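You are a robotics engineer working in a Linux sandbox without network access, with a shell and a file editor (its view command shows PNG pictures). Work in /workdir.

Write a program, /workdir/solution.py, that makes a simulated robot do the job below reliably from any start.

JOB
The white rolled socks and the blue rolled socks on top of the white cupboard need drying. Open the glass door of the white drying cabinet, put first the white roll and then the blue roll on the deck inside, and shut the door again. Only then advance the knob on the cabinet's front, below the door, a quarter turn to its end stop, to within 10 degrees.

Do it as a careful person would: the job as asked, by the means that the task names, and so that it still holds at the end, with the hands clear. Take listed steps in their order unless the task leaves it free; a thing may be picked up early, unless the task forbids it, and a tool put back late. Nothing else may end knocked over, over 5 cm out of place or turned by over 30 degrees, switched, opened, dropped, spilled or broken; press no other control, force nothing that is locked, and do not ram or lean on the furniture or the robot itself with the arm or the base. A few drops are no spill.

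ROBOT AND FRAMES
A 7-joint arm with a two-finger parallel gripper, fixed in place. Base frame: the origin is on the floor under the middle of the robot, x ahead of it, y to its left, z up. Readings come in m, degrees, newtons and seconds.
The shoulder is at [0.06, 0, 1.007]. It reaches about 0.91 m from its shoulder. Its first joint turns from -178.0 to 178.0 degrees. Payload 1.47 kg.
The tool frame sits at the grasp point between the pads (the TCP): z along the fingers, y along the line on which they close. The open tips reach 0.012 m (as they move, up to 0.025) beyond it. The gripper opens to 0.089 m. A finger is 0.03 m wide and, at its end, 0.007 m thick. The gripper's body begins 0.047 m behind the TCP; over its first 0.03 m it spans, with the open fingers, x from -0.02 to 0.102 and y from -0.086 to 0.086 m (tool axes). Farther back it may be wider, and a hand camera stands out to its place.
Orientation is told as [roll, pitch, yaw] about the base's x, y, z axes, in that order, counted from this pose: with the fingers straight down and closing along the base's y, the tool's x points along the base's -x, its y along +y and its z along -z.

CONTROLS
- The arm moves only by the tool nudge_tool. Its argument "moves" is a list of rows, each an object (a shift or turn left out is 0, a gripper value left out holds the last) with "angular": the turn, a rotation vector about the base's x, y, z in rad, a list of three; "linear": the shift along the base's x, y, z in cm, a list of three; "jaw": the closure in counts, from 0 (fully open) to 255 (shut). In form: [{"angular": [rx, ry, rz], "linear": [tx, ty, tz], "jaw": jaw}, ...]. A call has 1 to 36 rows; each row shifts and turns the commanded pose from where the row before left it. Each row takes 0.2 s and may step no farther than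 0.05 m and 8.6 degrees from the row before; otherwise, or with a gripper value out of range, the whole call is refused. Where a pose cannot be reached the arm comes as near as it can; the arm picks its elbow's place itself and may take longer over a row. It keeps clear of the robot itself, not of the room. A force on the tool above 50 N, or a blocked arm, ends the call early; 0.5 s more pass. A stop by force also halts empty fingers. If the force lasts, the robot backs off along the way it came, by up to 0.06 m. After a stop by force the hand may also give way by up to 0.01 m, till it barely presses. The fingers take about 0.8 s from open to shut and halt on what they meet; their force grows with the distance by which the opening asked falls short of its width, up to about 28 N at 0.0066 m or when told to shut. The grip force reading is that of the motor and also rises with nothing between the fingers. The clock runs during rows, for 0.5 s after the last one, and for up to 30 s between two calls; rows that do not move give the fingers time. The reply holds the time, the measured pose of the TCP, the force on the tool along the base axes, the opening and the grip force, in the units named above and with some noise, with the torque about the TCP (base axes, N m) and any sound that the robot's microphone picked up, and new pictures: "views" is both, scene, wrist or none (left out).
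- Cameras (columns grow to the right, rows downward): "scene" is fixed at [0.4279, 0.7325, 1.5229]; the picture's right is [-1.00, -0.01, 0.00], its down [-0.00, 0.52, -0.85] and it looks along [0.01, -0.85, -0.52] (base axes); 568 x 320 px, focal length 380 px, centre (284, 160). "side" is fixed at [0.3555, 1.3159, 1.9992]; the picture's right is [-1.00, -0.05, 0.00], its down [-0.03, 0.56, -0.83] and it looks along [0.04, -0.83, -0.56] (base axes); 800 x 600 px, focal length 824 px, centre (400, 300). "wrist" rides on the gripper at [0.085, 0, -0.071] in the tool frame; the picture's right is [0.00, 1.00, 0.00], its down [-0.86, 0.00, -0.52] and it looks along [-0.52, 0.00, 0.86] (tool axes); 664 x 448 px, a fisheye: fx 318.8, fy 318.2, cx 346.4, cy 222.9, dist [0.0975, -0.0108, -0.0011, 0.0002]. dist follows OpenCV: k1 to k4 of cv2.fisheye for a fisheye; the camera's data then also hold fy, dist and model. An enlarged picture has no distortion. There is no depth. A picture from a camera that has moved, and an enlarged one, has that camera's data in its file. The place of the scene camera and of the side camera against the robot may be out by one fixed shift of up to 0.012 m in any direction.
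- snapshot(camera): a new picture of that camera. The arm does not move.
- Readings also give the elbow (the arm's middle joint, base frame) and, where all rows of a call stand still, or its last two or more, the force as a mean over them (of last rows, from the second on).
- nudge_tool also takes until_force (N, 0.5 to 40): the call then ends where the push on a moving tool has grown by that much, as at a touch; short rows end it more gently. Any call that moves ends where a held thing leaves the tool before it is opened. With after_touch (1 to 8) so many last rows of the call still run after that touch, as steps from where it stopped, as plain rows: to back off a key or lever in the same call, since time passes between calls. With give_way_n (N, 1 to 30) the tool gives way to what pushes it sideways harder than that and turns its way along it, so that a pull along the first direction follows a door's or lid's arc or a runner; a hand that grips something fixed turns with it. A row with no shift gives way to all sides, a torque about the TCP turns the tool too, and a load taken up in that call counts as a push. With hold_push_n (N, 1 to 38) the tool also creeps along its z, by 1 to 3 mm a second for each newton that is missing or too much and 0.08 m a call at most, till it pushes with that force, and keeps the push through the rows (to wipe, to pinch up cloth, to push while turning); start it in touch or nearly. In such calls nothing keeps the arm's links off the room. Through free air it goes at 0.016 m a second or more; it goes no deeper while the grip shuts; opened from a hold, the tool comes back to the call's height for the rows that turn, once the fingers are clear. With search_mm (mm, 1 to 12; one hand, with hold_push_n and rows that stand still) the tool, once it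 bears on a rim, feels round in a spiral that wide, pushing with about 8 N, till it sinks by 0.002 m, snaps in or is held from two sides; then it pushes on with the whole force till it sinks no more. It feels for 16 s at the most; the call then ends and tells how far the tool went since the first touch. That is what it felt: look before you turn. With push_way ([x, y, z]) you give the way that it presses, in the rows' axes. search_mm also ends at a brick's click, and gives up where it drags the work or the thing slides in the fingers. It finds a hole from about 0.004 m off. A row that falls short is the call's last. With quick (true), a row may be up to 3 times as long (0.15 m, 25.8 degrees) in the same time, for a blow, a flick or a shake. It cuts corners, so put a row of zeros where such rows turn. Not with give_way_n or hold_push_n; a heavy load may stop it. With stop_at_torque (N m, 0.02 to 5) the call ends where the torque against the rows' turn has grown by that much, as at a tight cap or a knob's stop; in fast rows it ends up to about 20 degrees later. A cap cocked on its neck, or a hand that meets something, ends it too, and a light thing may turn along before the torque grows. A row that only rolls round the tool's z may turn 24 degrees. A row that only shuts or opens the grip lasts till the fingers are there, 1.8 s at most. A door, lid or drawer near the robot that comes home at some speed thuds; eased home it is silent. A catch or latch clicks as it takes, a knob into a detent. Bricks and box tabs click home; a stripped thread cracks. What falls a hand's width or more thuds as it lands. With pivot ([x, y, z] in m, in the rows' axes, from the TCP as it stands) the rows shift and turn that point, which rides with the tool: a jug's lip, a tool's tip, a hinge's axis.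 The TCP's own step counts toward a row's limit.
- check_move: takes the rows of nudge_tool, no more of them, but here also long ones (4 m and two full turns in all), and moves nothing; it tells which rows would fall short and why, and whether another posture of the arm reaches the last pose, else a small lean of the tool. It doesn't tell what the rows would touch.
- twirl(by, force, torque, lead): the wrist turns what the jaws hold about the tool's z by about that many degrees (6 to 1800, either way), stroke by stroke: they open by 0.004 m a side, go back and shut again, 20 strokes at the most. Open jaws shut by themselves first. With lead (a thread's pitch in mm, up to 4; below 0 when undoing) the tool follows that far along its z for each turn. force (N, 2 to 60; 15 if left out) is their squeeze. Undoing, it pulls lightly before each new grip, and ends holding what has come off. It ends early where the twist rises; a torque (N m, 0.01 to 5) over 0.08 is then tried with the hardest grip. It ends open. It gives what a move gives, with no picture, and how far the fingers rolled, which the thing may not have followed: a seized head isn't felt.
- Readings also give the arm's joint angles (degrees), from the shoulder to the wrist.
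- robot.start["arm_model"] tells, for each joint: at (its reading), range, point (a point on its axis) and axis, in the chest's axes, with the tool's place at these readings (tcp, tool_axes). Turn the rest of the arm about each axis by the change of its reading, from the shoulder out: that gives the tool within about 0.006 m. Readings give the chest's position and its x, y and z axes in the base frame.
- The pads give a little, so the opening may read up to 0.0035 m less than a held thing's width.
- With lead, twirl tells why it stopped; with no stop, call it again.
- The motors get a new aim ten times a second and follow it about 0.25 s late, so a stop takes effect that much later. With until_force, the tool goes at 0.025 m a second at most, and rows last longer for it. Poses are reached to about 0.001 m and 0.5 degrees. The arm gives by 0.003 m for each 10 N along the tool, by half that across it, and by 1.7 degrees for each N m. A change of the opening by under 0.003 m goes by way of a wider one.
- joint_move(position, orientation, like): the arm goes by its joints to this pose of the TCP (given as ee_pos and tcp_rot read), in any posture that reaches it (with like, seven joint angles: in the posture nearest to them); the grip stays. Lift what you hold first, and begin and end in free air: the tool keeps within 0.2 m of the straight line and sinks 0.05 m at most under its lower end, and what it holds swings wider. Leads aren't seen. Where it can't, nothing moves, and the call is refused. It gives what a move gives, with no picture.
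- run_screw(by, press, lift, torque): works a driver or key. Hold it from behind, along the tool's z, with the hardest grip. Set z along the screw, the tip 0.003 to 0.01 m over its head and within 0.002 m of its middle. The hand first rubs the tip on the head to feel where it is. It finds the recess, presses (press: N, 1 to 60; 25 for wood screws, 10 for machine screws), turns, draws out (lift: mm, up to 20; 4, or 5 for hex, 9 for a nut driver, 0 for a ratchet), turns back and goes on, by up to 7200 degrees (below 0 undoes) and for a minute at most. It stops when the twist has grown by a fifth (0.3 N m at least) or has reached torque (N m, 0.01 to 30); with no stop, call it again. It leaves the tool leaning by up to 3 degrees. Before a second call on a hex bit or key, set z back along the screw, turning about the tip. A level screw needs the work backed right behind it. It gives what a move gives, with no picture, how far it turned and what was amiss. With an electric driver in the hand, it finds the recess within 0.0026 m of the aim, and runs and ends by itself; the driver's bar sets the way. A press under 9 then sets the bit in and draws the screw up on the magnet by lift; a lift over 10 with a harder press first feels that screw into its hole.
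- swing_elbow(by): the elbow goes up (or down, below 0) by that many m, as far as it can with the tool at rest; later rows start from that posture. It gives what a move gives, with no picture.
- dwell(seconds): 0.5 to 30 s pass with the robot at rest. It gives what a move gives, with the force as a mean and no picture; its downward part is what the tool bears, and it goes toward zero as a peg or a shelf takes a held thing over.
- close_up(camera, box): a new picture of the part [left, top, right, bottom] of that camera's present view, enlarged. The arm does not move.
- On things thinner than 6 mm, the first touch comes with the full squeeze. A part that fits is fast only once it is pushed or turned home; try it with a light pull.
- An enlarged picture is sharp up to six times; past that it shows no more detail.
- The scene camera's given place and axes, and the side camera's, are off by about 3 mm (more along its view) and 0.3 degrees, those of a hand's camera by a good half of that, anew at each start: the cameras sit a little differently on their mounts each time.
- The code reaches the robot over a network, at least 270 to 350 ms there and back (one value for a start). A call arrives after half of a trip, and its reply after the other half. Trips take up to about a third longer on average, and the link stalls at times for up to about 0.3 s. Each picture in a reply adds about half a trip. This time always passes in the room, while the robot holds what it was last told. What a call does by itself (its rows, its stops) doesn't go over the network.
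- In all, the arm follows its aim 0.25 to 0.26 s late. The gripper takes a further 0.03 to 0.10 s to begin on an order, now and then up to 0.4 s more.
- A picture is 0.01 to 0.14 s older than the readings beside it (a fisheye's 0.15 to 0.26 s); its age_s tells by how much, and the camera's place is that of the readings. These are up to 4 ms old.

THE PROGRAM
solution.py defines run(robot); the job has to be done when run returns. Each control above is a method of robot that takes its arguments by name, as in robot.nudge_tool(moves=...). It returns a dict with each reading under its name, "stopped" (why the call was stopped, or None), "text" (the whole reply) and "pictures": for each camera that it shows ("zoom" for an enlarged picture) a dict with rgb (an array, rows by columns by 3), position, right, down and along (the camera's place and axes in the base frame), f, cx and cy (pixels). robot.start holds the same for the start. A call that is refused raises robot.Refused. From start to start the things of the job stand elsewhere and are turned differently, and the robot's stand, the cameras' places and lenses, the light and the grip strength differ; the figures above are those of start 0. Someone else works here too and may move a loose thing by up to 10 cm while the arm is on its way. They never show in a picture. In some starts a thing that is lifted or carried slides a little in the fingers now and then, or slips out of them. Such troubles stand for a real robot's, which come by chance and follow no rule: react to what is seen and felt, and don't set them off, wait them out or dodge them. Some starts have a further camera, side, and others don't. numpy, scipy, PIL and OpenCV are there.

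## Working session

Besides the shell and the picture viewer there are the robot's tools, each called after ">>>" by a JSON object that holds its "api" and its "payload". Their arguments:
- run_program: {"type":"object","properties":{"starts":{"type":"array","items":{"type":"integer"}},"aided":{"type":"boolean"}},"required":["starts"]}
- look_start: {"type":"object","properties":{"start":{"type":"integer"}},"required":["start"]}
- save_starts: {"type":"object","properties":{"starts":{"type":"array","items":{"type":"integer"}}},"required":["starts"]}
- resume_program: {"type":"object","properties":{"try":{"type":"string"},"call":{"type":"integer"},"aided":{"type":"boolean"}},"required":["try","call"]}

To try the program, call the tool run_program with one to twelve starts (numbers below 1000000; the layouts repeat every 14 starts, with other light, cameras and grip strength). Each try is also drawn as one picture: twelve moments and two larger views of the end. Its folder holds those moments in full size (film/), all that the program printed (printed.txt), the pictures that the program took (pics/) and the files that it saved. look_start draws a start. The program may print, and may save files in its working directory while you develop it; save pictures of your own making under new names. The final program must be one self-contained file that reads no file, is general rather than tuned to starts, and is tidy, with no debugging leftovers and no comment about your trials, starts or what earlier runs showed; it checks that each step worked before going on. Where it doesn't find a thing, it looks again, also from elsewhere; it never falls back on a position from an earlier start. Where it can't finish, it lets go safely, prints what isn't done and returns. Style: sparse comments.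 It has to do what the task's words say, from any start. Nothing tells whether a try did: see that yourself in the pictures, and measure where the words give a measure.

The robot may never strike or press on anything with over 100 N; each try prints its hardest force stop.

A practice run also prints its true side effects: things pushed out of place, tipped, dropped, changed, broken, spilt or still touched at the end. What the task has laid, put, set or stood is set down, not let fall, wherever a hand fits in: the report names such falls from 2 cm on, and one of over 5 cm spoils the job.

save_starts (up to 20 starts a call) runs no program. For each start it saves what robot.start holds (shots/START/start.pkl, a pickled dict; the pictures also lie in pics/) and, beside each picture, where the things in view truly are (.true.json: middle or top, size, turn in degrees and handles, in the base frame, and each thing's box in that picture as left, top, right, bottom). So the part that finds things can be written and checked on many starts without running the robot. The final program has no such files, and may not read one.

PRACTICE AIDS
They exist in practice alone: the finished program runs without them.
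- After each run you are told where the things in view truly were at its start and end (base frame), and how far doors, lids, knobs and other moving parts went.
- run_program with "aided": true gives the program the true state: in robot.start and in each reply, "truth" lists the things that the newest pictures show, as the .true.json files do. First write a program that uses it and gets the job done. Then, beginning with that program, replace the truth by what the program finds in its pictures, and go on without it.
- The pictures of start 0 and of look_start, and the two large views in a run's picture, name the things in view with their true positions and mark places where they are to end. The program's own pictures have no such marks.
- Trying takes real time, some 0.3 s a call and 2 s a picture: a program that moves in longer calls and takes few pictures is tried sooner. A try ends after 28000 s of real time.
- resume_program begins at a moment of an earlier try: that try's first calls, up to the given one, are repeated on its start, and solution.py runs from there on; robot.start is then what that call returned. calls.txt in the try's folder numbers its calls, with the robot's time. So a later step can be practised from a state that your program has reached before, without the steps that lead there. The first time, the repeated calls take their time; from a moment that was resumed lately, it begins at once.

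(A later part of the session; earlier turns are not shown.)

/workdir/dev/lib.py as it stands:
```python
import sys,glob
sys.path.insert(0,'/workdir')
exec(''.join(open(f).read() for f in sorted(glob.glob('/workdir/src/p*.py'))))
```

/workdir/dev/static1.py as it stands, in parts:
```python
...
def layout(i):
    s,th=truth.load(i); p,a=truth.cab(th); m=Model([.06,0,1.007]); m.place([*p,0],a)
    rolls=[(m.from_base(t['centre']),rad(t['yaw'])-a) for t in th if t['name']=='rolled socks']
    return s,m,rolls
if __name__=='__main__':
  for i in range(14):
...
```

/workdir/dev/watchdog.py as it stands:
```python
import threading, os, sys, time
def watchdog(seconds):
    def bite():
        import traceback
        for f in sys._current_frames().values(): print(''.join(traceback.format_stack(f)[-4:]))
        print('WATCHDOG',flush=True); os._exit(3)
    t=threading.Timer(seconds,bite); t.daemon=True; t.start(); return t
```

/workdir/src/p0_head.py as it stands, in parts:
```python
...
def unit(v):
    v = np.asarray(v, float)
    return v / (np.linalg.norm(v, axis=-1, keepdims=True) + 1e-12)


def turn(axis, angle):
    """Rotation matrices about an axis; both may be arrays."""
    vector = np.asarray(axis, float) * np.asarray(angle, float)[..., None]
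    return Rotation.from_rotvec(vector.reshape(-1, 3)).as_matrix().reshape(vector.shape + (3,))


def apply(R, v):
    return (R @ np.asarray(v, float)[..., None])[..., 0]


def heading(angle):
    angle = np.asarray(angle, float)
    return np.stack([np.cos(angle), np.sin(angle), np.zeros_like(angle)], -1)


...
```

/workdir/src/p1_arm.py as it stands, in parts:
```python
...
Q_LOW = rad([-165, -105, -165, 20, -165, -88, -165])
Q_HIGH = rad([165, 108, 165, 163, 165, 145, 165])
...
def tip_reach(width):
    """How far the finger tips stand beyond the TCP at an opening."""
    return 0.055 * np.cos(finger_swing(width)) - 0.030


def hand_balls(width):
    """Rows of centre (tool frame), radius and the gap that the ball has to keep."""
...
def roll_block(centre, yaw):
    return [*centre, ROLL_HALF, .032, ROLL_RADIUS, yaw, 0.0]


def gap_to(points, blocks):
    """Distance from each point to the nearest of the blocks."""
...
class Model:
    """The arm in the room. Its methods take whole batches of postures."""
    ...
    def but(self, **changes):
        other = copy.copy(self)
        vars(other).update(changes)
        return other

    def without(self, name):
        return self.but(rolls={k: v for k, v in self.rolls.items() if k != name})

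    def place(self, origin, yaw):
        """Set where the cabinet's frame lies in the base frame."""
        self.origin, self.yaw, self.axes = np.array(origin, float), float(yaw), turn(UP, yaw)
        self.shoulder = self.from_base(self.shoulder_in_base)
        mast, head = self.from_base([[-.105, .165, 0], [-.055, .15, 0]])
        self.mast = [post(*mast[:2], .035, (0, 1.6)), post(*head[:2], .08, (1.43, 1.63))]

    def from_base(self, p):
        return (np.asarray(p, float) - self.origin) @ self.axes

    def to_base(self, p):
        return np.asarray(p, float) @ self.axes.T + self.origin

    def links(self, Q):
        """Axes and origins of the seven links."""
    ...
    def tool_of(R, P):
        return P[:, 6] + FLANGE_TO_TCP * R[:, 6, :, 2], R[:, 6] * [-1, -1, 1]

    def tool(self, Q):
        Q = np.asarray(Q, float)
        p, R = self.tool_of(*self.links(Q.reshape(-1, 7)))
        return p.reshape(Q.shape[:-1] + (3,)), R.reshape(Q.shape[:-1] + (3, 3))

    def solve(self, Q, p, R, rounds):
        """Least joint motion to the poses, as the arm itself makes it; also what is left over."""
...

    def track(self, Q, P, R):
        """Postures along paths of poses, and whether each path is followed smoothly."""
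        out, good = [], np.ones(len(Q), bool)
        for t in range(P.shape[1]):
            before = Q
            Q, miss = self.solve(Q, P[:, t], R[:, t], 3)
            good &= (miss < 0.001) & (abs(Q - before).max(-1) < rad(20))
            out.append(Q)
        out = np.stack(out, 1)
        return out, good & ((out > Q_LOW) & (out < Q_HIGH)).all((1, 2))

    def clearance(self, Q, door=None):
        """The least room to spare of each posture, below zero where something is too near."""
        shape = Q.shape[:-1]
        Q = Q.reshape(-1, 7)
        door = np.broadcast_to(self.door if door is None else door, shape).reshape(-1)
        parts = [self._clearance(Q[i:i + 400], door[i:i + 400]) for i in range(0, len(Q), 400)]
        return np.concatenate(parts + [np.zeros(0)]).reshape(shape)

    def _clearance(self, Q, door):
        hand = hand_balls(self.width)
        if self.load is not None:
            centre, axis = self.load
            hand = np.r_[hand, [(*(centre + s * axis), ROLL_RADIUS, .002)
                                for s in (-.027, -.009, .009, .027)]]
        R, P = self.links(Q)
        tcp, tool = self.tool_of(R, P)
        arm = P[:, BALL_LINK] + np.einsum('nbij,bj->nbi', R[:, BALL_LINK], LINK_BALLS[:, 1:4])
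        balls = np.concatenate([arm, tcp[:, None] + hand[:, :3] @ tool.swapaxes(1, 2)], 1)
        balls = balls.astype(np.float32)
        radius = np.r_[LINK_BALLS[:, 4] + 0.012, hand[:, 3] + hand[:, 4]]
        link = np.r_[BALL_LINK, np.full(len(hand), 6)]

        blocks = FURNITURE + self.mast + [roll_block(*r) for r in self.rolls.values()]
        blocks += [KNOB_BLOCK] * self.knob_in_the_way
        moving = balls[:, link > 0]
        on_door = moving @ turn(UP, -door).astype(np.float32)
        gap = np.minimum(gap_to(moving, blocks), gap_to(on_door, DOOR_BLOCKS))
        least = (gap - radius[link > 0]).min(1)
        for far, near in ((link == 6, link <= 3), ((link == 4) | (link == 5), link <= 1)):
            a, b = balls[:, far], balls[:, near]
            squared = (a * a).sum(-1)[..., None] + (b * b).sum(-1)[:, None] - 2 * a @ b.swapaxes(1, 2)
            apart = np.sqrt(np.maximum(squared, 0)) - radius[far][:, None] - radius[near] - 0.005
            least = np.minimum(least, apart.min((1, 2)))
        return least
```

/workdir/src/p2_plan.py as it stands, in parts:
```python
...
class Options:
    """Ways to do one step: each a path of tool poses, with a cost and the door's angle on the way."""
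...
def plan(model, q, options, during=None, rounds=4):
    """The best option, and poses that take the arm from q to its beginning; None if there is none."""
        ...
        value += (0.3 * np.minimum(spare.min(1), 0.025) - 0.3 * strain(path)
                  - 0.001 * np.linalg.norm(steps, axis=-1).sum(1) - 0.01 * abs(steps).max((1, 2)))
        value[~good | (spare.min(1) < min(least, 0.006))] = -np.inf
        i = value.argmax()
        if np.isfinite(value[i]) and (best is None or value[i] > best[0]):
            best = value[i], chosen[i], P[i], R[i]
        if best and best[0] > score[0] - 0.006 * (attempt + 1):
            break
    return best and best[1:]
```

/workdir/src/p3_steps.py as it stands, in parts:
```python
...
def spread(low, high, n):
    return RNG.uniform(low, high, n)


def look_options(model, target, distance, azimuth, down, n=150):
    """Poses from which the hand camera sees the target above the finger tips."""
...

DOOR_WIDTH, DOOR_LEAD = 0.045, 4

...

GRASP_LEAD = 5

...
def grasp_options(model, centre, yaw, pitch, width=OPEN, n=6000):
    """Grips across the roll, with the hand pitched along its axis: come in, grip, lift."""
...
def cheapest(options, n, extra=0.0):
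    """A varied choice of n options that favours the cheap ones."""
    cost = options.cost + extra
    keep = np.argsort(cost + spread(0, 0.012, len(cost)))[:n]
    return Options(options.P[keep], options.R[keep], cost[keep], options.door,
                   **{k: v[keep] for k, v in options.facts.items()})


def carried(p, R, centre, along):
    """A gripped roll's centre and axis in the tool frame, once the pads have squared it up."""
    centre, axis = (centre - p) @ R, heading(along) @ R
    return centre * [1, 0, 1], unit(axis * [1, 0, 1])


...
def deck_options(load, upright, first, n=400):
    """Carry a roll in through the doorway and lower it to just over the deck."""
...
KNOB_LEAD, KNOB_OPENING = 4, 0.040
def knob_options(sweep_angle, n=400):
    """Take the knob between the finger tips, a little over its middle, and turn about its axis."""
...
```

```bash
cd /workdir; python - <<'EOF'
s=open('src/p3_steps.py').read()
a=s.index('DOOR_WIDTH, DOOR_LEAD'); b=s.index('GRASP_LEAD = 5')
s=s[:a]+'''DOOR_WIDTH, DOOR_LEAD = 0.042, 4


def door_options(start, end, n=900):
    """Take the handle, swing it from one angle to the other and draw back.

    The hand rolls round the upright bar as it goes, so that the arm need not follow the door's turn.
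    """
    swing = np.linspace(0, 1, int(abs(end - start) / rad(5)) + 2)
    swing = np.r_[[0] * DOOR_LEAD, swing, [1] * DOOR_LEAD]
    back = np.zeros(len(swing))
    back[:DOOR_LEAD] = back[:-DOOR_LEAD - 1:-1] = np.linspace(1, 0, DOOR_LEAD + 1)[:-1]
    angles = start + (end - start) * swing
    inner = spread(rad(-40), rad(15), n)
    outer = np.minimum(inner + spread(-.1, .7, n) * abs(end - start), rad(40))
    lean = inner[:, None] + (outer - inner)[:, None] * (swing if end > start else 1 - swing)
    over = (spread(0, 1, n) < 0.5) & (min(start, end) > rad(30))
    down = np.where(over, spread(rad(35), rad(72), n), spread(rad(5), rad(55), n))
    R = aim(lean - angles, down[:, None], np.pi * over[:, None])
    high = np.interp(down, rad([30, 60, 80]), [0, .028, .036])
    P = (apply(turn(UP, -angles), HANDLE) + high[:, None, None] * UP
         - R[..., 2] * (0.007 + 0.06 * back)[:, None])
    return Options(P, R, 0.003 * abs(outer - inner) + 0.002 * down, angles)


'''+s[b:]
open('src/p3_steps.py','w').write(s)
s=open('src/p2_plan.py').read()
s=s.replace("    return best and best[1:]\n","    return best\n")
open('src/p2_plan.py','w').write(s)
EOF
cd dev; cat > seq1.py <<'EOF'
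from static1 import *
import sys
def go(tag,m,q,o,during=None):
    t0=time.time(); b=plan(m,q,o,during)
    if b is None: print(f' {tag}:FAIL({time.time()-t0:.0f}s)',end='',flush=True); return None,q
    v,i,P,R=b; path,_=m.track(q[None],P[None],R[None]); q1=path[0,-1]
    path2,_=m.track(q1[None],o.P[i][None],o.R[i][None])
    print(f' {tag}:{v*1000:.0f}/{len(P)}/{time.time()-t0:.0f}s',end='',flush=True)
    return i,path2[0,-1]
for L in map(int,sys.argv[1:]):
    s,m,rolls=layout(L); m.rolls=dict(enumerate(rolls)); q=rad(s['joint angles']); print('L',L,end='')
    i,q=go('look',m,q,look_options(m,np.array([0,-.17,.93]),(.3,.42),(-45,15),(15,50)))
    D=rad(102); M=rad(58)
    for a,b in ((0,M),(M,D)):
        m.door=a; md=m.but(width=DOOR_WIDTH); i,q=go('open',md,q,door_options(a,b))
    m.door=D
    for k in (0,1):
        c,y=m.rolls[k]; o=cheapest(grasp_options(m.without(k),c,y,(20,38)),600)
        i,q=go('pick',m,q,o,m.without(k)); m=m.without(k)
        if i is None: continue
        load=carried(o.P[i,GRASP_LEAD],o.R[i,0],c,o.facts['along'][i])
        ml=m.but(load=load,width=.06); o=deck_options(load,UP@o.R[i,0],k==0)
        i,q=go('deck',ml,q,o,ml.but(width=.078))
        if i is None: continue
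        m.rolls[f'd{k}']=(o.facts['centre'][i],o.facts['along'][i])
        q=m.track(q[None],o.P[i,::-1][None],o.R[i][None])[0][0,-1]
    for a,b in ((D,M),(M,0)):
        m.door=a; md=m.but(width=DOOR_WIDTH); i,q=go('shut',md,q,door_options(a,b))
    m.door=0
    i,q=go('knob',m.but(width=KNOB_OPENING),q,knob_options(rad(96)),m.but(width=KNOB_OPENING,knob_in_the_way=False))
    print()
EOF
export OMP_NUM_THREADS=1 OPENBLAS_NUM_THREADS=1
(timeout 560 python seq1.py 0 1 2 3 4 5 6 > /tmp/a.txt 2>&1 &) ; timeout 560 python seq1.py 7 8 9 10 11 12 13 > /tmp/b.txt 2>&1; sleep 5; cat /tmp/a.txt /tmp/b.txt
```

```text
L 0 look:13/79/0s open:-3/59/0s open:-2/58/1s pick:13/43/0s deck:FAIL(1s) pick:24/43/0s deck:FAIL(1s) shut:4/54/0s shut:FAIL(1s) knob:-14/57/1s
L 1 look:21/54/0s open:9/32/0s open:11/51/0s pick:FAIL(1s) pick:FAIL(0s) shut:13/15/0s shut:6/58/0s knob:-8/27/0s
L 2 look:13/33/0s open:-0/30/0s open:1/59/0s pick:FAIL(2s) pick:FAIL(0s) shut:7/24/0s shut:-9/65/0s knob:-13/51/0s
L 3 look:13/72/0s open:1/39/0s open:-3/55/1s pick:12/65/0s deck:FAIL(1s) pick:27/17/0s deck:FAIL(1s) shut:6/28/0s shut:-1/23/0s knob:-19/43/1s
L 4 look:15/42/0s open:-1/39/0s open:2/39/0s pick:14/75/0s deck:FAIL(1s) pick:22/26/0s deck:FAIL(1s) shut:2/36/0s shut:FAIL(2s) knob:-22/68/1s
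L 5 look:13/80/0s open:2/32/0s open:-7/63/1s pick:FAIL(1s) pick:10/67/1s deck:-7/58/1s shut:5/46/1s shut:-13/63/1s knob:-17/66/1s
L 6 look:14/65/1s open:7/32/0s open:10/57/0s pick:FAIL(0s) pick:17/59/0s deck:-17/71/1s shut:10/39/0s shut:5/65/0s knob:-9/27/0s
L 7 look:15/35/0s open:4/27/0s open:-3/41/0s pick:-1/45/0s deck:FAIL(1s) pick:19/25/0s deck:FAIL(1s) shut:2/35/0s shut:-4/44/0s knob:FAIL(1s)
L 8 look:14/48/0s open:-8/38/1s open:1/71/1s pick:23/49/0s deck:FAIL(1s) pick:16/49/0s deck:FAIL(1s) shut:2/47/0s shut:-2/76/0s knob:-23/46/1s
L 9 look:20/55/0s open:9/34/0s open:9/50/0s pick:FAIL(0s) pick:10/42/1s deck:FAIL(1s) shut:11/41/0s shut:1/57/0s knob:-8/33/0s
L 10 look:16/57/0s open:8/31/0s open:8/53/0s pick:3/48/0s deck:4/52/0s pick:FAIL(0s) shut:10/45/0s shut:5/57/0s knob:-13/25/0s
L 11 look:19/60/0s open:-1/44/0s open:-2/47/0s pick:17/52/0s deck:FAIL(1s) pick:26/24/0s deck:4/38/0s shut:6/42/0s shut:-5/60/0s knob:-17/72/1s
L 12 look:15/48/0s open:3/36/0s open:-12/54/0s pick:7/68/1s deck:-3/44/0s pick:-19/46/0s deck:-9/47/0s shut:-2/37/0s shut:2/49/1s knob:-25/38/1s
L 13 look:19/50/0s open:7/35/0s open:8/53/1s pick:FAIL(0s) pick:FAIL(1s) shut:14/21/0s shut:4/64/1s knob:-11/36/0s
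```

```bash
cd /workdir/dev; cat > why.py <<'EOF'
from static1 import *
from collections import Counter
def why(m,q,door=None):
    door=m.door if door is None else door
    hand = hand_balls(m.width)
    if m.load is not None:
        centre, axis = m.load
        hand = np.r_[hand, [(*(centre + s * axis), ROLL_RADIUS, .002) for s in (-.027, -.009, .009, .027)]]
    R, P = m.links(q[None]); tcp, tool = m.tool_of(R, P)
    arm = P[:, BALL_LINK] + np.einsum('nbij,bj->nbi', R[:, BALL_LINK], LINK_BALLS[:, 1:4])
    balls = np.concatenate([arm, tcp[:, None] + hand[:, :3] @ tool.swapaxes(1, 2)], 1)[0]
    radius = np.r_[LINK_BALLS[:, 4] + 0.012, hand[:, 3] + hand[:, 4]]; link = np.r_[BALL_LINK, np.full(len(hand), 6)]
    res=[]
    def nm(j): return f'L{link[j]}' if link[j]<6 else f'h{j-len(BALL_LINK)}'
    for name,bl,pts in [(f'F{k}',[b],balls) for k,b in enumerate(FURNITURE)]+[('mast',m.mast,balls),('door',DOOR_BLOCKS[:1],balls@turn(UP,-door)),('handle',DOOR_BLOCKS[1:],balls@turn(UP,-door))]+[(f'roll{k}',[roll_block(*r)],balls) for k,r in m.rolls.items()]:
        g=gap_to(pts.astype(np.float32),bl)-radius; g[link==0]=9; res.append((g.min(),name+':'+nm(g.argmin())))
    for far, near in ((link == 6, link <= 3), ((link == 4) | (link == 5), link <= 1)):
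        d=np.linalg.norm(balls[far][:,None]-balls[near],axis=-1)-radius[far][:,None]-radius[near]-.005
        a,b=np.unravel_index(d.argmin(),d.shape); res.append((d.min(),'self:'+nm(np.where(far)[0][a])+nm(np.where(near)[0][b])))
    return min(res)
def diagnose(m,o,tries=800):
    which=np.resize(np.arange(len(o.P)),tries); p,R=o.P[which,0],o.R[which,0]
    way = m.to_base(p - 0.2 * R[..., 2]) - m.shoulder_in_base
    seeds = RNG.normal(rad([0, 15, 0, 90, 0, 45, 0]), rad([20, 20, 35, 20, 60, 45, 0]), (len(p), 7)); seeds[:, 0] += np.arctan2(way[:, 1], way[:, 0])
    rest = m.tool(seeds)[1].swapaxes(1, 2) @ R
    seeds[:, 6] = np.arctan2(rest[:, 1, 0] - rest[:, 0, 1], rest[:, 0, 0] + rest[:, 1, 1])
    Q,miss=m.solve(np.clip(seeds,Q_LOW,Q_HIGH),p,R,22); which,Q=which[miss<.001],Q[miss<.001]
    path,good=m.track(Q,o.P[which],o.R[which]); room=m.clearance(path[good],o.door); C=Counter()
    for pa,r in list(zip(path[good],room))[:150]:
        t=r.argmin(); C['ok' if r[t]>0 else why(m,pa[t],None if o.door is None else o.door[t])[1]+f'@{t}']+=1
    print('   ik',len(Q),'tracked',good.sum(),'free',(room.min(1)>0).sum(),C.most_common(6))
if __name__=='__main__':
  for L in (0,4,7,9,12):
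    s,m,rolls=layout(L); m.door=rad(102)
    for dn in (22,30,38,46):
        R=aim(0,rad(dn)); load=carried(np.array([-.012,0,.008]),R,np.zeros(3),0.)
        print('L',L,dn,end=''); diagnose(m.but(load=load,width=.075),deck_options(load,UP@R,True))
EOF
timeout 500 python why.py
```

```text
L 0 22   ik 662 tracked 601 free 100 [('F5:h0@4', 26), ('ok', 26), ('door:L2@8', 13), ('door:L5@0', 11), ('door:L3@8', 10), ('F5:h0@5', 7)]
L 0 30   ik 717 tracked 636 free 76 [('F5:h0@4', 28), ('ok', 12), ('F5:h0@3', 10), ('door:L2@8', 9), ('F5:h0@5', 9), ('door:L4@8', 7)]
L 0 38   ik 767 tracked 669 free 23 [('F5:L5@7', 29), ('F5:h0@4', 24), ('F5:h0@3', 22), ('door:L5@0', 10), ('door:L3@8', 7), ('door:L4@8', 5)]
L 0 46   ik 765 tracked 673 free 6 [('F5:L5@7', 61), ('F5:h0@3', 25), ('door:L5@0', 14), ('F5:L5@8', 12), ('F5:h0@4', 10), ('door:L2@8', 7)]
L 4 22   ik 672 tracked 496 free 23 [('door:L3@8', 40), ('door:L2@8', 18), ('door:L4@0', 17), ('door:L4@7', 15), ('door:L5@0', 10), ('door:L4@8', 7)]
L 4 30   ik 696 tracked 497 free 18 [('door:L3@8', 45), ('door:L2@8', 21), ('door:L3@7', 11), ('door:L4@0', 11), ('F5:h0@4', 7), ('door:L4@8', 6)]
L 4 38   ik 702 tracked 500 free 3 [('door:L3@8', 43), ('door:L2@8', 18), ('door:L5@0', 15), ('F5:h0@4', 10), ('door:L4@7', 10), ('door:L4@8', 8)]
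L 4 46   ik 706 tracked 466 free 1 [('door:L3@8', 38), ('F5:L5@7', 28), ('door:L4@8', 15), ('door:L5@0', 14), ('door:L4@0', 10), ('door:L2@8', 9)]
L 7 22   ik 690 tracked 589 free 73 [('door:L3@8', 21), ('F5:h0@4', 21), ('door:L2@8', 17), ('ok', 17), ('door:L4@7', 16), ('door:L4@0', 15)]
L 7 30   ik 740 tracked 636 free 45 [('F5:h0@4', 25), ('door:L3@8', 15), ('door:L4@0', 10), ('door:L2@8', 10), ('F7:h24@6', 8), ('ok', 8)]
L 7 38   ik 736 tracked 647 free 18 [('F5:h0@3', 25), ('F5:h0@4', 21), ('F5:L5@7', 14), ('door:L4@0', 12), ('door:L3@8', 10), ('door:L4@8', 9)]
L 7 46   ik 757 tracked 658 free 2 [('F5:L5@7', 43), ('F5:h0@3', 16), ('door:L4@0', 13), ('door:L4@8', 10), ('F5:L5@8', 7), ('F5:h0@4', 7)]
L 9 22   ik 689 tracked 72 free 21 [('door:L3@7', 22), ('ok', 21), ('door:L3@8', 10), ('door:L3@6', 5), ('F5:h0@5', 3), ('door:L5@0', 2)]
L 9 30   ik 735 tracked 55 free 5 [('door:L3@7', 20), ('door:L3@8', 7), ('F5:h0@4', 7), ('door:L5@0', 6), ('ok', 5), ('F5:h0@5', 4)]
L 9 38   ik 734 tracked 34 free 3 [('door:L3@8', 11), ('door:L3@7', 9), ('ok', 3), ('F5:h0@5', 2), ('door:L5@2', 2), ('F5:h0@4', 2)]
L 9 46   ik 714 tracked 10 free 0 [('door:L3@7', 3), ('F5:h0@4', 2), ('door:L3@8', 2), ('F5:h0@5', 1), ('door:L3@0', 1), ('door:L5@0', 1)]
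L 12 22   ik 688 tracked 640 free 26 [('door:L3@8', 31), ('door:L4@0', 22), ('door:L4@7', 13), ('door:L2@8', 12), ('F5:h0@4', 10), ('door:L4@8', 8)]
L 12 30   ik 712 tracked 668 free 19 [('door:L3@8', 26), ('door:L4@8', 23), ('F5:h0@4', 11), ('door:L4@0', 8), ('F5:h0@3', 7), ('door:L5@0', 7)]
L 12 38   ik 731 tracked 689 free 9 [('door:L3@8', 19), ('F5:L5@7', 18), ('door:L4@8', 16), ('F5:h0@4', 14), ('door:L2@8', 13), ('door:L4@0', 11)]
L 12 46   ik 744 tracked 710 free 0 [('F5:L5@7', 42), ('F5:h0@3', 17), ('door:L3@8', 12), ('door:L4@8', 10), ('F5:L5@8', 10), ('door:L4@0', 10)]
```

```bash
cd /workdir; cp -r src /tmp/src_old; python - <<'EOF'
s=open('src/p1_arm.py').read()
a=s.index('    def track('); b=s.index('    def clearance(')
s=s[:a]+'''    def track(self, Q, P, R):
        """Postures along paths of poses, and by how much each path is not followed smoothly."""
        out, fault = [], np.zeros(len(Q))
        for t in range(P.shape[1]):
            before = Q
            Q, miss = self.solve(Q, P[:, t], R[:, t], 3)
            fault = np.maximum.reduce([fault, miss - 0.001, 0.05 * (abs(Q - before).max(-1) - rad(20))])
            out.append(Q)
        out = np.stack(out, 1)
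        return out, fault + 0.002 * ((out <= Q_LOW) | (out >= Q_HIGH)).any(2).sum(1)

'''+s[b:]
open('src/p1_arm.py','w').write(s)
EOF
cat > src/p2_plan.py <<'EOF'

# ---------------------------------------------------------------- planning

RNG = np.random.default_rng(7)
CHOICES = 10


class Dice:
    """Hands out the free choices of a step, one for each row of a table of numbers from 0 to 1."""

    def __init__(self, table):
        self.n, self.columns = len(table), iter(table.T)

    def __call__(self, low=0.0, high=1.0):
        return low + (high - low) * next(self.columns)

    def degrees(self, low, high):
        return rad(self(low, high))


class Ways:
    """Ways to do one step: each a path of tool poses, with a cost and the door's angle on the way."""

    def __init__(self, P, R, cost, door=None, **facts):
        self.P = P
        self.R = np.broadcast_to(R if R.ndim == 4 else R[:, None], P.shape + (3,))
        self.cost, self.door, self.facts = cost, door, facts

    def __getitem__(self, which):
        return Ways(self.P[which], self.R[which], self.cost[which], self.door,
                    **{k: v[which] for k, v in self.facts.items()})


def line(a, b, n):
    """n points from just after a to b, for batches of points."""
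    return a[:, None] + (b - a)[:, None] * (np.arange(1, n + 1) / n)[:, None]


def strain(Q):
    """A small cost for postures that are twisted or near a joint's limit."""
    near_limit = np.maximum(0, rad(25) - np.minimum(Q - Q_LOW, Q_HIGH - Q))
    near_limit[..., 3] *= Q[..., 3] > rad(90)
    twist = Q[..., 2] ** 2 + 0.3 * Q[..., 4] ** 2 + 0.3 * Q[..., 6] ** 2
    return (0.001 * twist + 0.01 * near_limit.sum(-1)).max(-1)


def rate(model, ways, Q):
    """Score of each way when begun in its posture, and by how much it fails."""
    path, fault = model.track(Q, ways.P, ways.R)
    room = np.full(path.shape[:2], -0.05)
    room[fault < 0.02] = model.clearance(path[fault < 0.02], ways.door)
    jerk = abs(np.diff(path, axis=1, prepend=Q[:, None])).max((1, 2), initial=0)
    least = room.min(1, initial=9)
    score = (np.minimum(least, 0.012) + 0.4 * np.minimum(room, 0.04).mean(1)
             - strain(path) - 0.02 * jerk - ways.cost)
    return score, fault + np.maximum(-least, 0)


def merit(score, fault):
    return score - 3 * fault - 0.02 * (fault > 0)


def shake(table, by):
    return np.clip(table + RNG.normal(0, by, table.shape) * (RNG.random(table.shape) < 0.6), 0, 1)


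def first_postures(model, p, R):
    way = model.to_base(p - 0.2 * R[..., 2]) - model.shoulder_in_base
    Q = RNG.normal(rad([0, 10, 0, 95, 0, 45, 0]), rad([20, 25, 35, 25, 60, 45, 0]), (len(p), 7))
    Q[:, 0] += np.arctan2(way[:, 1], way[:, 0])
    rest = model.tool(Q)[1].swapaxes(1, 2) @ R
    Q[:, 6] = np.arctan2(rest[:, 1, 0] - rest[:, 0, 1], rest[:, 0, 0] + rest[:, 1, 1])
    return model.solve(np.clip(Q, Q_LOW, Q_HIGH), p, R, 16)[0]


def search(model, step, before=None, n=700, rounds=4):
    """Breed good choices for a step, each with a posture to begin it in; the best come first."""
    table = RNG.random((8 * n, CHOICES))
    table = table[np.isfinite(step(Dice(table)).cost)]
    if not len(table):
        return table, np.zeros((0, 7)), np.zeros(0)
    table = np.resize(table, (n, CHOICES))
    ways = step(Dice(table))
    Q = first_postures(model, ways.P[:, 0], ways.R[:, 0])
    for k in range(rounds):
        Q, _ = model.solve(Q, ways.P[:, 0], ways.R[:, 0], 6)
        score, fault = rate(model, ways, Q)
        fault += np.maximum(0.004 - (before or model).clearance(Q), 0)
        best = np.argsort(-merit(score, fault))[:50]
        if k == rounds - 1:
            best = best[(fault[best] == 0) & np.isfinite(score[best])]
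            return table[best], Q[best], score[best]
        parents = np.resize(best, n // 2)
        table = np.r_[table[best], shake(table[parents], 0.2 / (1 + k))]
        Q = np.r_[Q[best], Q[parents] + RNG.normal(0, rad(16) / (1 + k), (len(parents), 7))]
        ways = step(Dice(table))


def free_moves(model, A, B, least, n):
    """Whether straight joint moves keep this much room."""
    return model.clearance(line(*np.broadcast_arrays(A, B), n)).min(1, initial=9) > least


def stopovers(model, q, n, least):
    """This posture, and others that it leads to with the hand raised or drawn back."""
    p, R = model.tool(q)
    far = RNG.uniform(0.2, 1, (n, 1))
    shift = (RNG.uniform(0, .42, (n, 1)) * UP - RNG.uniform(0, .12, (n, 1)) * R[:, 2]
             + RNG.uniform(0, .15, (n, 1)) * unit(model.shoulder - p) + RNG.normal(0, .05, (n, 3)))
    tilt = turn(RNG.normal(0, .25, (n, 3)), far[:, 0])
    Q, _ = model.solve(np.tile(q, (n, 1)), p + far * shift, tilt @ R, 6)
    Q = Q[model.clearance(Q) > least]
    return np.r_[q[None], Q[free_moves(model, q[None], Q, least, 8)]]


def routes(model, q, goals, least):
    """Short routes to each goal, as four corners with straight joint moves between them."""
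    early, found = stopovers(model, q, 120, least), []
    for goal in goals:
        late = stopovers(model, goal, 40, least)
        corners = np.array([(q, a, b, goal) for a in early for b in late])
        length = np.linalg.norm(np.diff(corners, axis=1), axis=-1).sum(1)
        corners = corners[np.argsort(length * RNG.uniform(1, 1.6, len(length)))[:70]]
        room = model.clearance(line(corners[:, 1], corners[:, 2], 14)).min(1)
        found.append(np.resize(corners[np.argsort(-np.minimum(room, least), kind='stable')], (6, 4, 7)))
    return np.concatenate(found)


def route_poses(model, corners):
    """Tool poses, evenly spaced, along routes."""
    legs = abs(np.diff(corners, axis=1)).max(-1) + 1e-6
    marks = np.c_[np.zeros(len(legs)), np.cumsum(legs, 1)]
    n = int(marks[:, -1].max() / rad(4)) + 3
    Q = np.array([[np.interp(np.linspace(0, m[-1], n + 1)[1:], m, c[:, j]) for j in range(7)]
                  for m, c in zip(marks, corners)])
    return model.tool(Q.swapaxes(1, 2))


def rate_route(model, q, P, R):
    """Like rate, for routes from q; also the postures in which they end."""
    path, fault = model.track(np.tile(q, (len(P), 1)), P, R)
    room = model.clearance(path)
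    needed = np.minimum(0.003, model.clearance(q[None]) - 0.002 + 0.001 * np.arange(P.shape[1]))
    steps = np.diff(path, axis=1, prepend=np.tile(q, (len(P), 1, 1)))
    score = (0.3 * np.minimum(room.min(1), 0.025) + 0.3 * np.minimum(room, 0.04).mean(1)
             - 0.5 * strain(path) - 0.001 * np.linalg.norm(steps, axis=-1).sum(1)
             - 0.02 * abs(steps).max((1, 2)))
    return score, fault + np.maximum(needed - room, 0).max(1), path[:, -1]


def plan(model, q, step, during=None):
    """A route from q and the way to do the step at its end, with their score; None if there is none."""
    during = during or model
    table, goals, hoped = search(during, step, model)
    if not len(table):
        return None
    nearby = 0.003 * np.linalg.norm(goals - q, axis=1) + RNG.uniform(0, 0.004, len(goals))
    pick = np.argsort(nearby - hoped)[:10]
    corners = routes(model, q, goals[pick], min(0.012, model.clearance(q[None])[0] - 0.002))
    table = np.repeat(table[pick], len(corners) // len(pick), 0)
    for k in range(14):
        ways = step(Dice(table))
        corners[:, 3], miss = model.solve(corners[:, 3], ways.P[:, 0], ways.R[:, 0], 6)
        P, R = route_poses(model, corners)
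        on_route, route_fault, ends = rate_route(model, q, P, R)
        score, fault = rate(during, ways, ends)
        fault += route_fault + np.maximum(miss - 0.001, 0)
        order = np.argsort(-merit(score + on_route, fault))[:8]
        i = order[0]
        done = fault[i] == 0 and np.isfinite(score[i])
        if done and k >= 2 and score[i] > hoped[0] - 0.002 * k:
            break
        parents = np.resize(order, 40)
        noise = RNG.normal(0, 1, (40, 4, 7)) * RNG.uniform(0, 1, (40, 1, 1)) * rad([0, 12, 12, 6])[:, None]
        table = np.r_[table[order], shake(table[parents], 0.05)]
        corners = np.r_[corners[order], np.clip(corners[parents] + noise, Q_LOW, Q_HIGH)]
    return (score[i], P[i], R[i], ways[[i]]) if done else None

EOF
cat > src/p3_steps.py <<'EOF'

# ---------------------------------------------------------------- the ways to do each step

def looking(target, distance, azimuth, down):
    """Poses from which the hand camera sees the target above the finger tips."""
    def step(dice):
        around, over, away = dice(-1, 1), dice(-1, 1), dice(*distance)
        sight_azimuth = rad(np.mean(azimuth) + around * np.ptp(azimuth) / 2)
        sight_down = rad(np.mean(down) + over * np.ptp(down) / 2)
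        R = aim(sight_azimuth, sight_down - rad(20))
        camera = target - away[:, None] * aim(sight_azimuth, sight_down)[..., 2]
        cost = 0.004 * (around ** 2 + over ** 2) + 0.03 * away
        return Ways((camera - apply(R, [.085, 0, -.071]))[:, None], R, cost)
    return step


DOOR_WIDTH, DOOR_LEAD = 0.042, 4


def swinging(start, end):
    """Take the handle, swing it from one angle to the other and draw back.

    The hand rolls round the upright bar as it goes, so that the arm need not follow the door's turn.
    """
    swing = np.linspace(0, 1, int(abs(end - start) / rad(5)) + 2)
    swing = np.r_[[0] * DOOR_LEAD, swing, [1] * DOOR_LEAD]
    back = np.zeros(len(swing))
    back[:DOOR_LEAD] = back[:-DOOR_LEAD - 1:-1] = np.linspace(1, 0, DOOR_LEAD + 1)[:-1]
    angles = start + (end - start) * swing

    def step(dice):
        inner = dice.degrees(-40, 15)
        outer = np.minimum(inner + dice(-.1, .7) * abs(end - start), rad(40))
        lean = inner[:, None] + (outer - inner)[:, None] * (swing if end > start else 1 - swing)
        camera_under = (dice() < 0.5) & (min(start, end) > rad(30))
        steep = dice()
        down = rad(np.where(camera_under, 35 + 37 * steep, 5 + 50 * steep))
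        R = aim(lean - angles, down[:, None], np.pi * camera_under[:, None])
        high = np.interp(down, rad([30, 60, 80]), [0, .028, .036])
        P = (apply(turn(UP, -angles), HANDLE) + high[:, None, None] * UP
             - R[..., 2] * (0.007 + 0.06 * back)[:, None])
        return Ways(P, R, 0.003 * abs(outer - inner) + 0.002 * down, angles)
    return step


GRASP_LEAD = 5


def surface_gap(points, centre, axis):
    """Distance of points from a roll's surface."""
    offset = points - centre
    along = offset @ axis
    out = np.linalg.norm(offset - along[..., None] * axis, axis=-1)
    return np.hypot(np.maximum(abs(along) - ROLL_HALF, 0), np.maximum(out - ROLL_RADIUS, 0))


def grasping(model, centre, yaw, pitch, liked):
    """Grips across the roll, with the hand pitched along its axis: come in, grip, lift."""
    hand = hand_balls(model.width)
    stations = centre + np.linspace(-ROLL_HALF, ROLL_HALF, 35)[:, None] * heading(yaw)

    def step(dice):
        along = yaw + np.pi * (dice() > 0.5)
        skew, cant, down = dice.degrees(-25, 25), dice.degrees(-28, 28), dice.degrees(*pitch)
        short, high = dice(-.005, .042), dice(.002, .016)
        R = turn(heading(along), cant) @ aim(along + skew, down)
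        p = centre - short[:, None] * heading(along) + high[:, None] * UP

        # The roll's axis has to run through the pads for a good stretch, and the open hand must miss it.
        in_tool = (stations - p[:, None]) @ R
        on_pad = (abs(in_tool[..., 0]) < .012) & (abs(in_tool[..., 2]) < tip_reach(2 * ROLL_RADIUS) - .003)
        hold = on_pad.mean(1) * 2 * ROLL_HALF
        p += R[..., 1] * ((in_tool[..., 1] * on_pad).sum(1) / np.maximum(on_pad.sum(1), 1))[:, None]
        way = unit(R[..., 2] - (dice() * (down < rad(60)))[:, None] * UP)
        inward = line(p - 0.11 * way, p, GRASP_LEAD + 1)
        balls = inward[:, -3:, None] + (hand[:, :3] @ R.swapaxes(1, 2))[:, None]
        miss = (surface_gap(balls, centre, heading(yaw)) - hand[:, 3]).min((1, 2))
        palm = surface_gap(p - .047 * R[..., 2], centre, heading(yaw))
        reach = np.linalg.norm(p - model.shoulder, axis=1)
        good = (hold > .016) & (miss > .004) & (palm > .005) & (reach < 0.904)

        home = 0.4 * np.clip(reach - 0.8, 0, 0.1)[:, None] * unit((model.shoulder - p) * [1, 1, 0])
        P = np.concatenate([inward, line(p, p + 0.06 * UP + home, 4)], 1)
        cost = (0.05 * skew ** 2 + 0.08 * cant ** 2 + 0.5 * np.maximum(.03 - hold, 0)
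                + 0.15 * abs(short - 0.012) + 0.8 * np.maximum(.009 - miss, 0)
                + 0.04 * abs(down - rad(liked)))
        return Ways(P, R, np.where(good, cost, np.inf), along=along)
    return step


def carried(p, R, centre, along):
    """A gripped roll's centre and axis in the tool frame, once the pads have squared it up."""
    centre, axis = (centre - p) @ R, heading(along) @ R
    return centre * [1, 0, 1], unit(axis * [1, 0, 1])


def setting_poses(load, places, along, tilt, cant):
    """Tool poses that hold a roll just over places on a surface, with its far end tilted down."""
    centre, axis = load
    held = np.stack([axis, [0, -1, 0], np.cross(axis, [0, -1, 0])], 1)
    R = turn(UP, along) @ turn([0, 1, 0], tilt) @ turn([1, 0, 0], cant) @ held.T
    rise = ROLL_RADIUS * np.cos(tilt) + 0.048 * abs(np.sin(tilt)) + 0.008
    return places + rise[:, None] * UP - apply(R, centre), R


DECK_LEAD = 8


def stowing(load, first):
    """Carry a roll in through the doorway and lower it to just over the deck."""
    def step(dice):
        places = np.c_[dice(.085, .15), dice(-.26, -.185) if first else dice(-.27, -.08), np.full(dice.n, DECK)]
        along, tilt, cant = dice.degrees(-45, 20), dice.degrees(-15, 12), dice.degrees(-12, 12)
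        p, R = setting_poses(load, places, along, tilt, cant)
        over = p + 0.012 * UP
        outside = over - heading(along * dice()) * (places[:, :1] + 0.03)
        P = np.concatenate([outside[:, None], line(outside, over, DECK_LEAD - 1), p[:, None]], 1)
        P[..., 2] += dice(0, .04)[:, None] * np.linspace(1, 0, DECK_LEAD + 1) ** 2
        cost = (0.15 * tilt ** 2 + 0.15 * cant ** 2 + 0.005 * along ** 2 + 0.1 * abs(places[:, 0] - 0.105)
                + 0.15 * abs(places[:, 1] + (0.24 if first else 0.14)))
        return Ways(P, R, cost, centre=places + ROLL_RADIUS * UP, along=along)
    return step


KNOB_LEAD, KNOB_OPENING = 4, 0.040


def turning(sweep):
    """Take the knob between the finger tips, a little over its middle, and turn about its axis."""
    rows = int(sweep / rad(7)) + 2
    turned = np.r_[np.zeros(KNOB_LEAD), np.linspace(0, sweep, rows), np.full(KNOB_LEAD, sweep)]
    back = np.zeros(len(turned))
    back[:KNOB_LEAD] = back[:-KNOB_LEAD - 1:-1] = np.linspace(1, 0, KNOB_LEAD + 1)[:-1]

    def step(dice):
        down, lean, offset = dice.degrees(4, 24), dice.degrees(-8, 2), dice(.003, .008)
        R = aim(lean, down)
        corner = tip_reach(KNOB_WIDTH) * R[:, 0, 2] + 0.015 * abs(R[:, 0, 0]) + 0.022 * abs(R[:, 0, 1])
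        p = np.c_[-0.0035 - corner, np.zeros(dice.n), offset]
        p[:, 1:] += R[:, 1:, 2] / R[:, :1, 2] * (p[:, :1] + 0.011)
        spin = turn([1, 0, 0], (dice.degrees(-10, 10) - sweep / 2)[:, None] + turned)
        P = KNOB + apply(spin, p[:, None]) + back[:, None] * [-0.06, 0, 0.006]
        return Ways(P, spin @ R[:, None], 0.012 * down + 0.03 * abs(lean) + 0.2 * offset)
    return step

EOF
cd dev; cat > seq1.py <<'EOF'
from static1 import *
import sys
def go(tag,m,q,step,during=None):
    t0=time.time(); b=plan(m,q,step,during)
    if b is None:
        print(f' {tag}:FAIL[{len(search(during or m,step,m)[0])}]({time.time()-t0:.0f}s)',end='',flush=True); return None,q
    v,P,R,w=b; path,_=m.track(q[None],P[None],R[None]); q1=path[0,-1]
    path2,_=m.track(q1[None],w.P,w.R)
    print(f' {tag}:{v*1000:.0f}/{len(P)}/{time.time()-t0:.0f}s',end='',flush=True)
    return w,path2[0,-1]
for L in map(int,sys.argv[1:]):
    s,m,rolls=layout(L); m.rolls=dict(enumerate(rolls)); q=rad(s['joint angles']); print('L',L,end='')
    w,q=go('look',m,q,looking(np.array([0,-.17,.93]),(.3,.42),(-45,15),(15,50)))
    D=rad(106); M=rad(60)
    for a,b in ((0,M),(M,D)):
        m.door=a; md=m.but(width=DOOR_WIDTH); w,q=go('open',md,q,swinging(a,b))
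    m.door=D
    for k in (0,1):
        c,y=m.rolls[k]
        w,q=go('pick',m,q,grasping(m,c,y,(18,40),24),m.without(k)); m=m.without(k)
        if w is None: continue
        load=carried(w.P[0,GRASP_LEAD],w.R[0,0],c,w.facts['along'][0])
        ml=m.but(load=load,width=.06)
        w,q=go('deck',ml,q,stowing(load,k==0),ml.but(width=.078))
        if w is None: continue
        m.rolls[f'd{k}']=(w.facts['centre'][0],w.facts['along'][0])
        q=m.track(q[None],w.P[:,::-1],w.R)[0][0,-1]
    for a,b in ((D,M),(M,0)):
        m.door=a; md=m.but(width=DOOR_WIDTH); w,q=go('shut',md,q,swinging(a,b))
    m.door=0
    w,q=go('knob',m.but(width=KNOB_OPENING),q,turning(rad(96)),m.but(width=KNOB_OPENING,knob_in_the_way=False))
    print()
EOF
export OMP_NUM_THREADS=1 OPENBLAS_NUM_THREADS=1
(timeout 560 python seq1.py 0 1 2 3 4 5 6 > /tmp/a.txt 2>&1 &) ; timeout 560 python seq1.py 7 8 9 10 11 12 13 > /tmp/b.txt 2>&1; sleep 8; cat /tmp/a.txt /tmp/b.txt
```

```text
L 0 look:17/58/1s open:3/54/1s open:FAIL[50](3s) pick:4/64/1s deck:5/41/1s pick:18/72/1s deck:5/46/1s shut:8/63/1s shut:FAIL[50](3s) knob:-6/61/2s
L 1 look:19/59/1s open:8/41/1s open:12/52/2s pick:-6/68/2s deck:-12/62/1s pick:FAIL[0](0s) shut:12/59/2s shut:8/51/2s knob:-7/37/2s
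L 2 look:17/63/1s open:-10/52/3s open:5/105/2s pick:20/64/1s deck:8/59/1s pick:-20/74/1s deck:-4/72/1s shut:9/50/1s shut:-3/89/2s knob:-6/65/2s
L 3 look:17/67/1s open:5/46/2s open:-1/60/2s pick:1/71/1s deck:-0/61/1s pick:18/68/2s deck:6/64/1s shut:8/62/2s shut:-4/75/3s knob:-6/40/2s
L 4 look:17/63/1s open:5/63/2s open:0/70/2s pick:3/78/2s deck:8/71/2s pick:15/49/1s deck:8/54/1s shut:1/52/2s shut:-2/72/2s knob:-11/43/2s
L 5 look:17/68/1s open:3/59/2s open:FAIL[50](4s) pick:-12/71/2s deck:FAIL[50](3s) pick:16/65/1s deck:11/68/1s shut:-2/66/3s shut:FAIL[50](4s) knob:-5/47/2s
L 6 look:18/69/1s open:9/33/2s open:11/61/2s pick:FAIL[0](1s) pick:11/70/1s deck:3/53/1s shut:11/49/2s shut:9/63/2s knob:-7/39/1s
L 7 look:17/61/1s open:5/56/1s open:3/45/1s pick:-7/54/1s deck:5/61/1s pick:8/43/1s deck:-5/35/1s shut:7/62/1s shut:5/42/1s knob:FAIL[50](3s)
L 8 look:17/67/1s open:5/57/1s open:1/62/2s pick:10/63/1s deck:7/55/1s pick:3/57/1s deck:-2/38/1s shut:4/55/2s shut:5/55/2s knob:-7/37/1s
L 9 look:19/55/1s open:6/44/1s open:11/50/2s pick:-26/76/1s deck:-13/58/1s pick:10/40/1s deck:-6/62/1s shut:12/55/2s shut:9/55/2s knob:-8/37/1s
L 10 look:18/61/1s open:6/43/2s open:12/67/2s pick:-0/54/1s deck:-9/63/1s pick:-17/70/2s deck:FAIL[50](3s) shut:10/65/2s shut:4/66/2s knob:-13/77/2s
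L 11 look:18/58/1s open:4/53/2s open:-2/63/3s pick:13/59/1s deck:11/60/1s pick:14/62/1s deck:8/65/1s shut:9/80/2s shut:-1/65/2s knob:-7/48/2s
L 12 look:16/50/1s open:5/45/2s open:6/51/1s pick:17/47/1s deck:6/65/2s pick:-18/68/2s deck:9/42/1s shut:7/40/1s shut:6/55/2s knob:-11/75/2s
L 13 look:19/54/1s open:8/43/2s open:11/52/2s pick:-9/91/3s deck:-5/56/1s pick:-4/47/1s deck:3/51/1s shut:12/65/1s shut:7/49/2s knob:-8/39/1s
```

```bash
cd /workdir; ls -la src dev; wc -l src/*; cat /tmp/a.txt /tmp/b.txt | cut -c1-220 | head -5
```

```text
dev:
total 60
drwxr-xr-x 2 agent agent 4096 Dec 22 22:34 .
drwxr-xr-x 8 agent agent 4096 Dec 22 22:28 ..
-rw-r--r-- 1 agent agent 1899 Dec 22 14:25 cam0.py
-rw-r--r-- 1 agent agent  801 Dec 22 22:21 carve.py
-rw-r--r-- 1 agent agent 2090 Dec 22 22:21 carve2.py
-rw-r--r-- 1 agent agent 1483 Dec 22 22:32 door1.py
-rw-r--r-- 1 agent agent 1812 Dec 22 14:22 kin0.py
-rw-r--r-- 1 agent agent  125 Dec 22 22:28 lib.py
-rw-r--r-- 1 agent agent  742 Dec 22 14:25 ov1.py
-rw-r--r-- 1 agent agent 2736 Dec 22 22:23 ov2.py
-rw-r--r-- 1 agent agent 1201 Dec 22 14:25 overlay.py
-rw-r--r-- 1 agent agent 1564 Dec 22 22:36 seq1.py
-rw-r--r-- 1 agent agent 1378 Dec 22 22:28 static1.py
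-rw-r--r-- 1 agent agent  314 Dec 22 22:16 watchdog.py
-rw-r--r-- 1 agent agent 2674 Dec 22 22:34 why.py

src:
total 40
drwxr-xr-x 2 agent agent  4096 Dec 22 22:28 .
drwxr-xr-x 8 agent agent  4096 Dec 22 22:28 ..
-rw-r--r-- 1 agent agent  1756 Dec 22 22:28 p0_head.py
-rw-r--r-- 1 agent agent 10338 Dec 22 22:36 p1_arm.py
-rw-r--r-- 1 agent agent  7971 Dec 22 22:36 p2_plan.py
-rw-r--r-- 1 agent agent  7122 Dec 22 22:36 p3_steps.py
   60 src/p0_head.py
  218 src/p1_arm.py
  178 src/p2_plan.py
  145 src/p3_steps.py
  601 total
L 0 look:17/58/1s open:3/54/1s open:FAIL[50](3s) pick:4/64/1s deck:5/41/1s pick:18/72/1s deck:5/46/1s shut:8/63/1s shut:FAIL[50](3s) knob:-6/61/2s
L 1 look:19/59/1s open:8/41/1s open:12/52/2s pick:-6/68/2s deck:-12/62/1s pick:FAIL[0](0s) shut:12/59/2s shut:8/51/2s knob:-7/37/2s
L 2 look:17/63/1s open:-10/52/3s open:5/105/2s pick:20/64/1s deck:8/59/1s pick:-20/74/1s deck:-4/72/1s shut:9/50/1s shut:-3/89/2s knob:-6/65/2s
L 3 look:17/67/1s open:5/46/2s open:-1/60/2s pick:1/71/1s deck:-0/61/1s pick:18/68/2s deck:6/64/1s shut:8/62/2s shut:-4/75/3s knob:-6/40/2s
L 4 look:17/63/1s open:5/63/2s open:0/70/2s pick:3/78/2s deck:8/71/2s pick:15/49/1s deck:8/54/1s shut:1/52/2s shut:-2/72/2s knob:-11/43/2s
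```

```bash
cd /workdir; cat > src/p4_robot.py <<'EOF'

# ---------------------------------------------------------------- moving the real arm

class Arm:
    """The real arm, moved by poses in the cabinet's frame."""

    def __init__(self, robot):
        self.robot = robot
        start = robot.start
        self.model = Model(np.add(start['chest position'], start['arm_model']['point'][0]))
        self.note(start)

    def note(self, reply):
        self.reply, self.q = reply, rad(reply['joint angles'])
        self.model.width = min(reply['gripper_width'], OPEN)
        return reply

    def pose(self):
        R = Rotation.from_euler('xyz', self.reply['tcp_rot'], degrees=True).as_matrix() * [-1, 1, -1]
        return self.model.from_base(self.reply['ee_pos']), self.model.axes.T @ R

    def force(self):
        return np.asarray(self.reply['force']) @ self.model.axes

    def rows(self, P, R, pace):
        """The rows from here through the poses, and for each the pose that it heads for."""
        rows, goals = [], []
        here, axes = self.pose()
        for k, (p, r) in enumerate(zip(P, R)):
            shift = self.model.axes @ (p - here)
            spin = self.model.axes @ Rotation.from_matrix(r @ axes.T).as_rotvec()
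            n = int(max(np.linalg.norm(shift), np.linalg.norm(spin) / 4) / pace) + 1
            rows += [{'linear': (100 * shift / n).tolist(), 'angular': (spin / n).tolist()}] * n
            goals += [k] * n
            here, axes = p, r
        return rows, goals

    def move(self, P, R, pace=0.02, **how):
        """Go through the poses; False if the arm was stopped on the way."""
        P = np.reshape(P, (-1, 3))
        rows, _ = self.rows(P, np.broadcast_to(R, P.shape + (3,)), pace)
        for i in range(0, len(rows), 36):
            if self.note(self.robot.nudge_tool(moves=rows[i:i + 36], **how))['stopped']:
                return False
        return True

    def jaws(self, width):
        """Ask for an opening, and tell the one that comes about."""
        jaw = int(round(np.interp(width, [0, .0189, .0539, .072, OPEN], [255, 200, 100, 50, 0])))
        return self.note(self.robot.nudge_tool(moves=[{'jaw': jaw}]))['gripper_width']

    def follow(self, P, R):
        """Go along a route piece by piece for as long as the rest of it stays free."""
        while len(P):
            if rate_route(self.model, self.q, P[None], R[None])[1][0] > 0.002:
                return False
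            _, goals = self.rows(P, R, 0.03)
            n = max(goals[36], 1) if len(goals) > 36 else len(P)
            if not self.move(P[:n], R[:n], 0.03):
                return False
            P, R = P[n:], R[n:]
        return True

    def travel(self, step, during=None):
        """Go to where the step can begin; the way to do it from there, or None."""
        for _ in range(5):
            found = plan(self.model, self.q, step, during)
            if found:
                _, P, R, way = found
                if self.follow(P, R) and rate(during or self.model, way, self.q[None])[1][0] < 0.002:
                    return way
        return None

EOF
cat > dev/t_phys1.py <<'EOF'
import time,pickle
def run(robot):
    wd=watchdog(900); t0=time.time()
    np.set_printoptions(precision=3,suppress=True,linewidth=200)
    arm=Arm(robot); m=arm.model
    def tr():
        r=robot.snapshot(camera='side'); return r['truth']
    th=tr(); d=[t for t in th if t['name']=='shoe dryer door'][0]; k=[t for t in th if t['name']=='shoe dryer knob'][0]
    m.place([*d['pivot'][:2],0],np.arctan2(k['axis'][1],k['axis'][0]))
    def rolls(): return [(m.from_base(t['centre']),rad(t['yaw'])-m.yaw) for t in tr() if t['name']=='rolled socks']
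    m.rolls=dict(enumerate(rolls()))
    def say(tag):
        r=arm.reply; print(tag,'t',r['time'],'F',arm.force(),'T',r['torque'],'w',r['gripper_width'],r['grip_force'],r['stopped'],[l for l in r['text'].split('\n') if 'ound' in l])
    def door(): return [t['now'] for t in tr() if t['name']=='shoe dryer door']
    def pic(): robot.snapshot(camera='wrist')
    def swing(a,b):
        arm.jaws(DOOR_WIDTH); m.door=a
        w=arm.travel(swinging(a,b)); 
        if w is None: print('no way'); return
        P,R=w.P[0],w.R[0]; pic()
        arm.move(P[:DOOR_LEAD+1],R[:DOOR_LEAD+1]); say('at handle'); arm.jaws(0); say('gripped')
        n=len(P)-DOOR_LEAD
        for i in range(DOOR_LEAD+1,n,3):
            j=min(i+3,n); arm.move(P[i:j],R[i:j],0.012); say(f'  door {np.degrees(w.door[j-1]):.0f}')
        arm.jaws(DOOR_WIDTH); arm.move(P[n:],R[n:]); m.door=b; say('released'); print('door',door()); pic()
    w=arm.travel(looking(np.array([0,-.17,.93]),(.3,.42),(-45,15),(15,50))); pic()
    swing(0,rad(60)); swing(rad(60),rad(106))
    for k in (0,1):
        arm.jaws(OPEN); c,y=m.rolls[k]
        w=arm.travel(grasping(m,c,y,(18,40),24),m.without(k)); P,R=w.P[0],w.R[0]; pic(); del m.rolls[k]
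        arm.move(P[:GRASP_LEAD+1],R[0]); say('at roll'); pic(); arm.jaws(0); say('gripped'); arm.move(P[GRASP_LEAD+1:],R[0]); say('lifted'); pic()
        m.load=carried(P[GRASP_LEAD],R[0],c,w.facts['along'][0])
        p,Rr=arm.pose(); print('load',m.load,'true',[(cc-p)@Rr for cc,_ in rolls()])
        w=arm.travel(stowing(m.load,k==0),m.but(width=.078)); P,R=w.P[0],w.R[0]; say('outside'); pic()
        arm.move(P,R); say('over deck'); pic()
        arm.move(P[-1]-.02*UP,R[0],0.004,until_force=3); say('down'); print(arm.pose()[0]-P[-1])
        arm.jaws(.078); m.load=None; arm.move(P[-2::-1],R[0]); say('out'); pic(); print(w.facts,rolls())
        m.rolls[f'd{k}']=(w.facts['centre'][0],w.facts['along'][0])
    swing(rad(106),rad(60)); swing(rad(60),0)
    arm.jaws(KNOB_OPENING); w=arm.travel(turning(rad(100)),m.but(knob_in_the_way=False)); P,R=w.P[0],w.R[0]; pic()
    arm.move(P[:KNOB_LEAD+1],R[:KNOB_LEAD+1],.01); say('at knob'); arm.jaws(0); say('gripped'); pic()
    n=len(P)-KNOB_LEAD
    for i in range(KNOB_LEAD+1,n,2):
        j=min(i+2,n); ok=arm.move(P[i:j],R[i:j],0.01,stop_at_torque=.5); say(f'  knob {j}'); print([t['now'] for t in robot.snapshot(camera='wrist')['truth'] if t['name']=='shoe dryer knob'])
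        if not ok: break
    arm.jaws(KNOB_OPENING); p,r=arm.pose(); arm.move(p+[-.06,0,.006],r); pic(); print(time.time()-t0)
    wd.cancel()
EOF
cat > build.sh <<'EOF'
#!/bin/bash
cd /workdir; cat src/p*.py > solution.py
if [ -n "$1" ]; then cat dev/watchdog.py >> solution.py; for f in "$@"; do cat dev/$f >> solution.py; done; fi
python -m py_compile solution.py && rm -rf __pycache__
EOF
chmod +x build.sh; ./build.sh t_phys1.py
```

```text
(no output)
```

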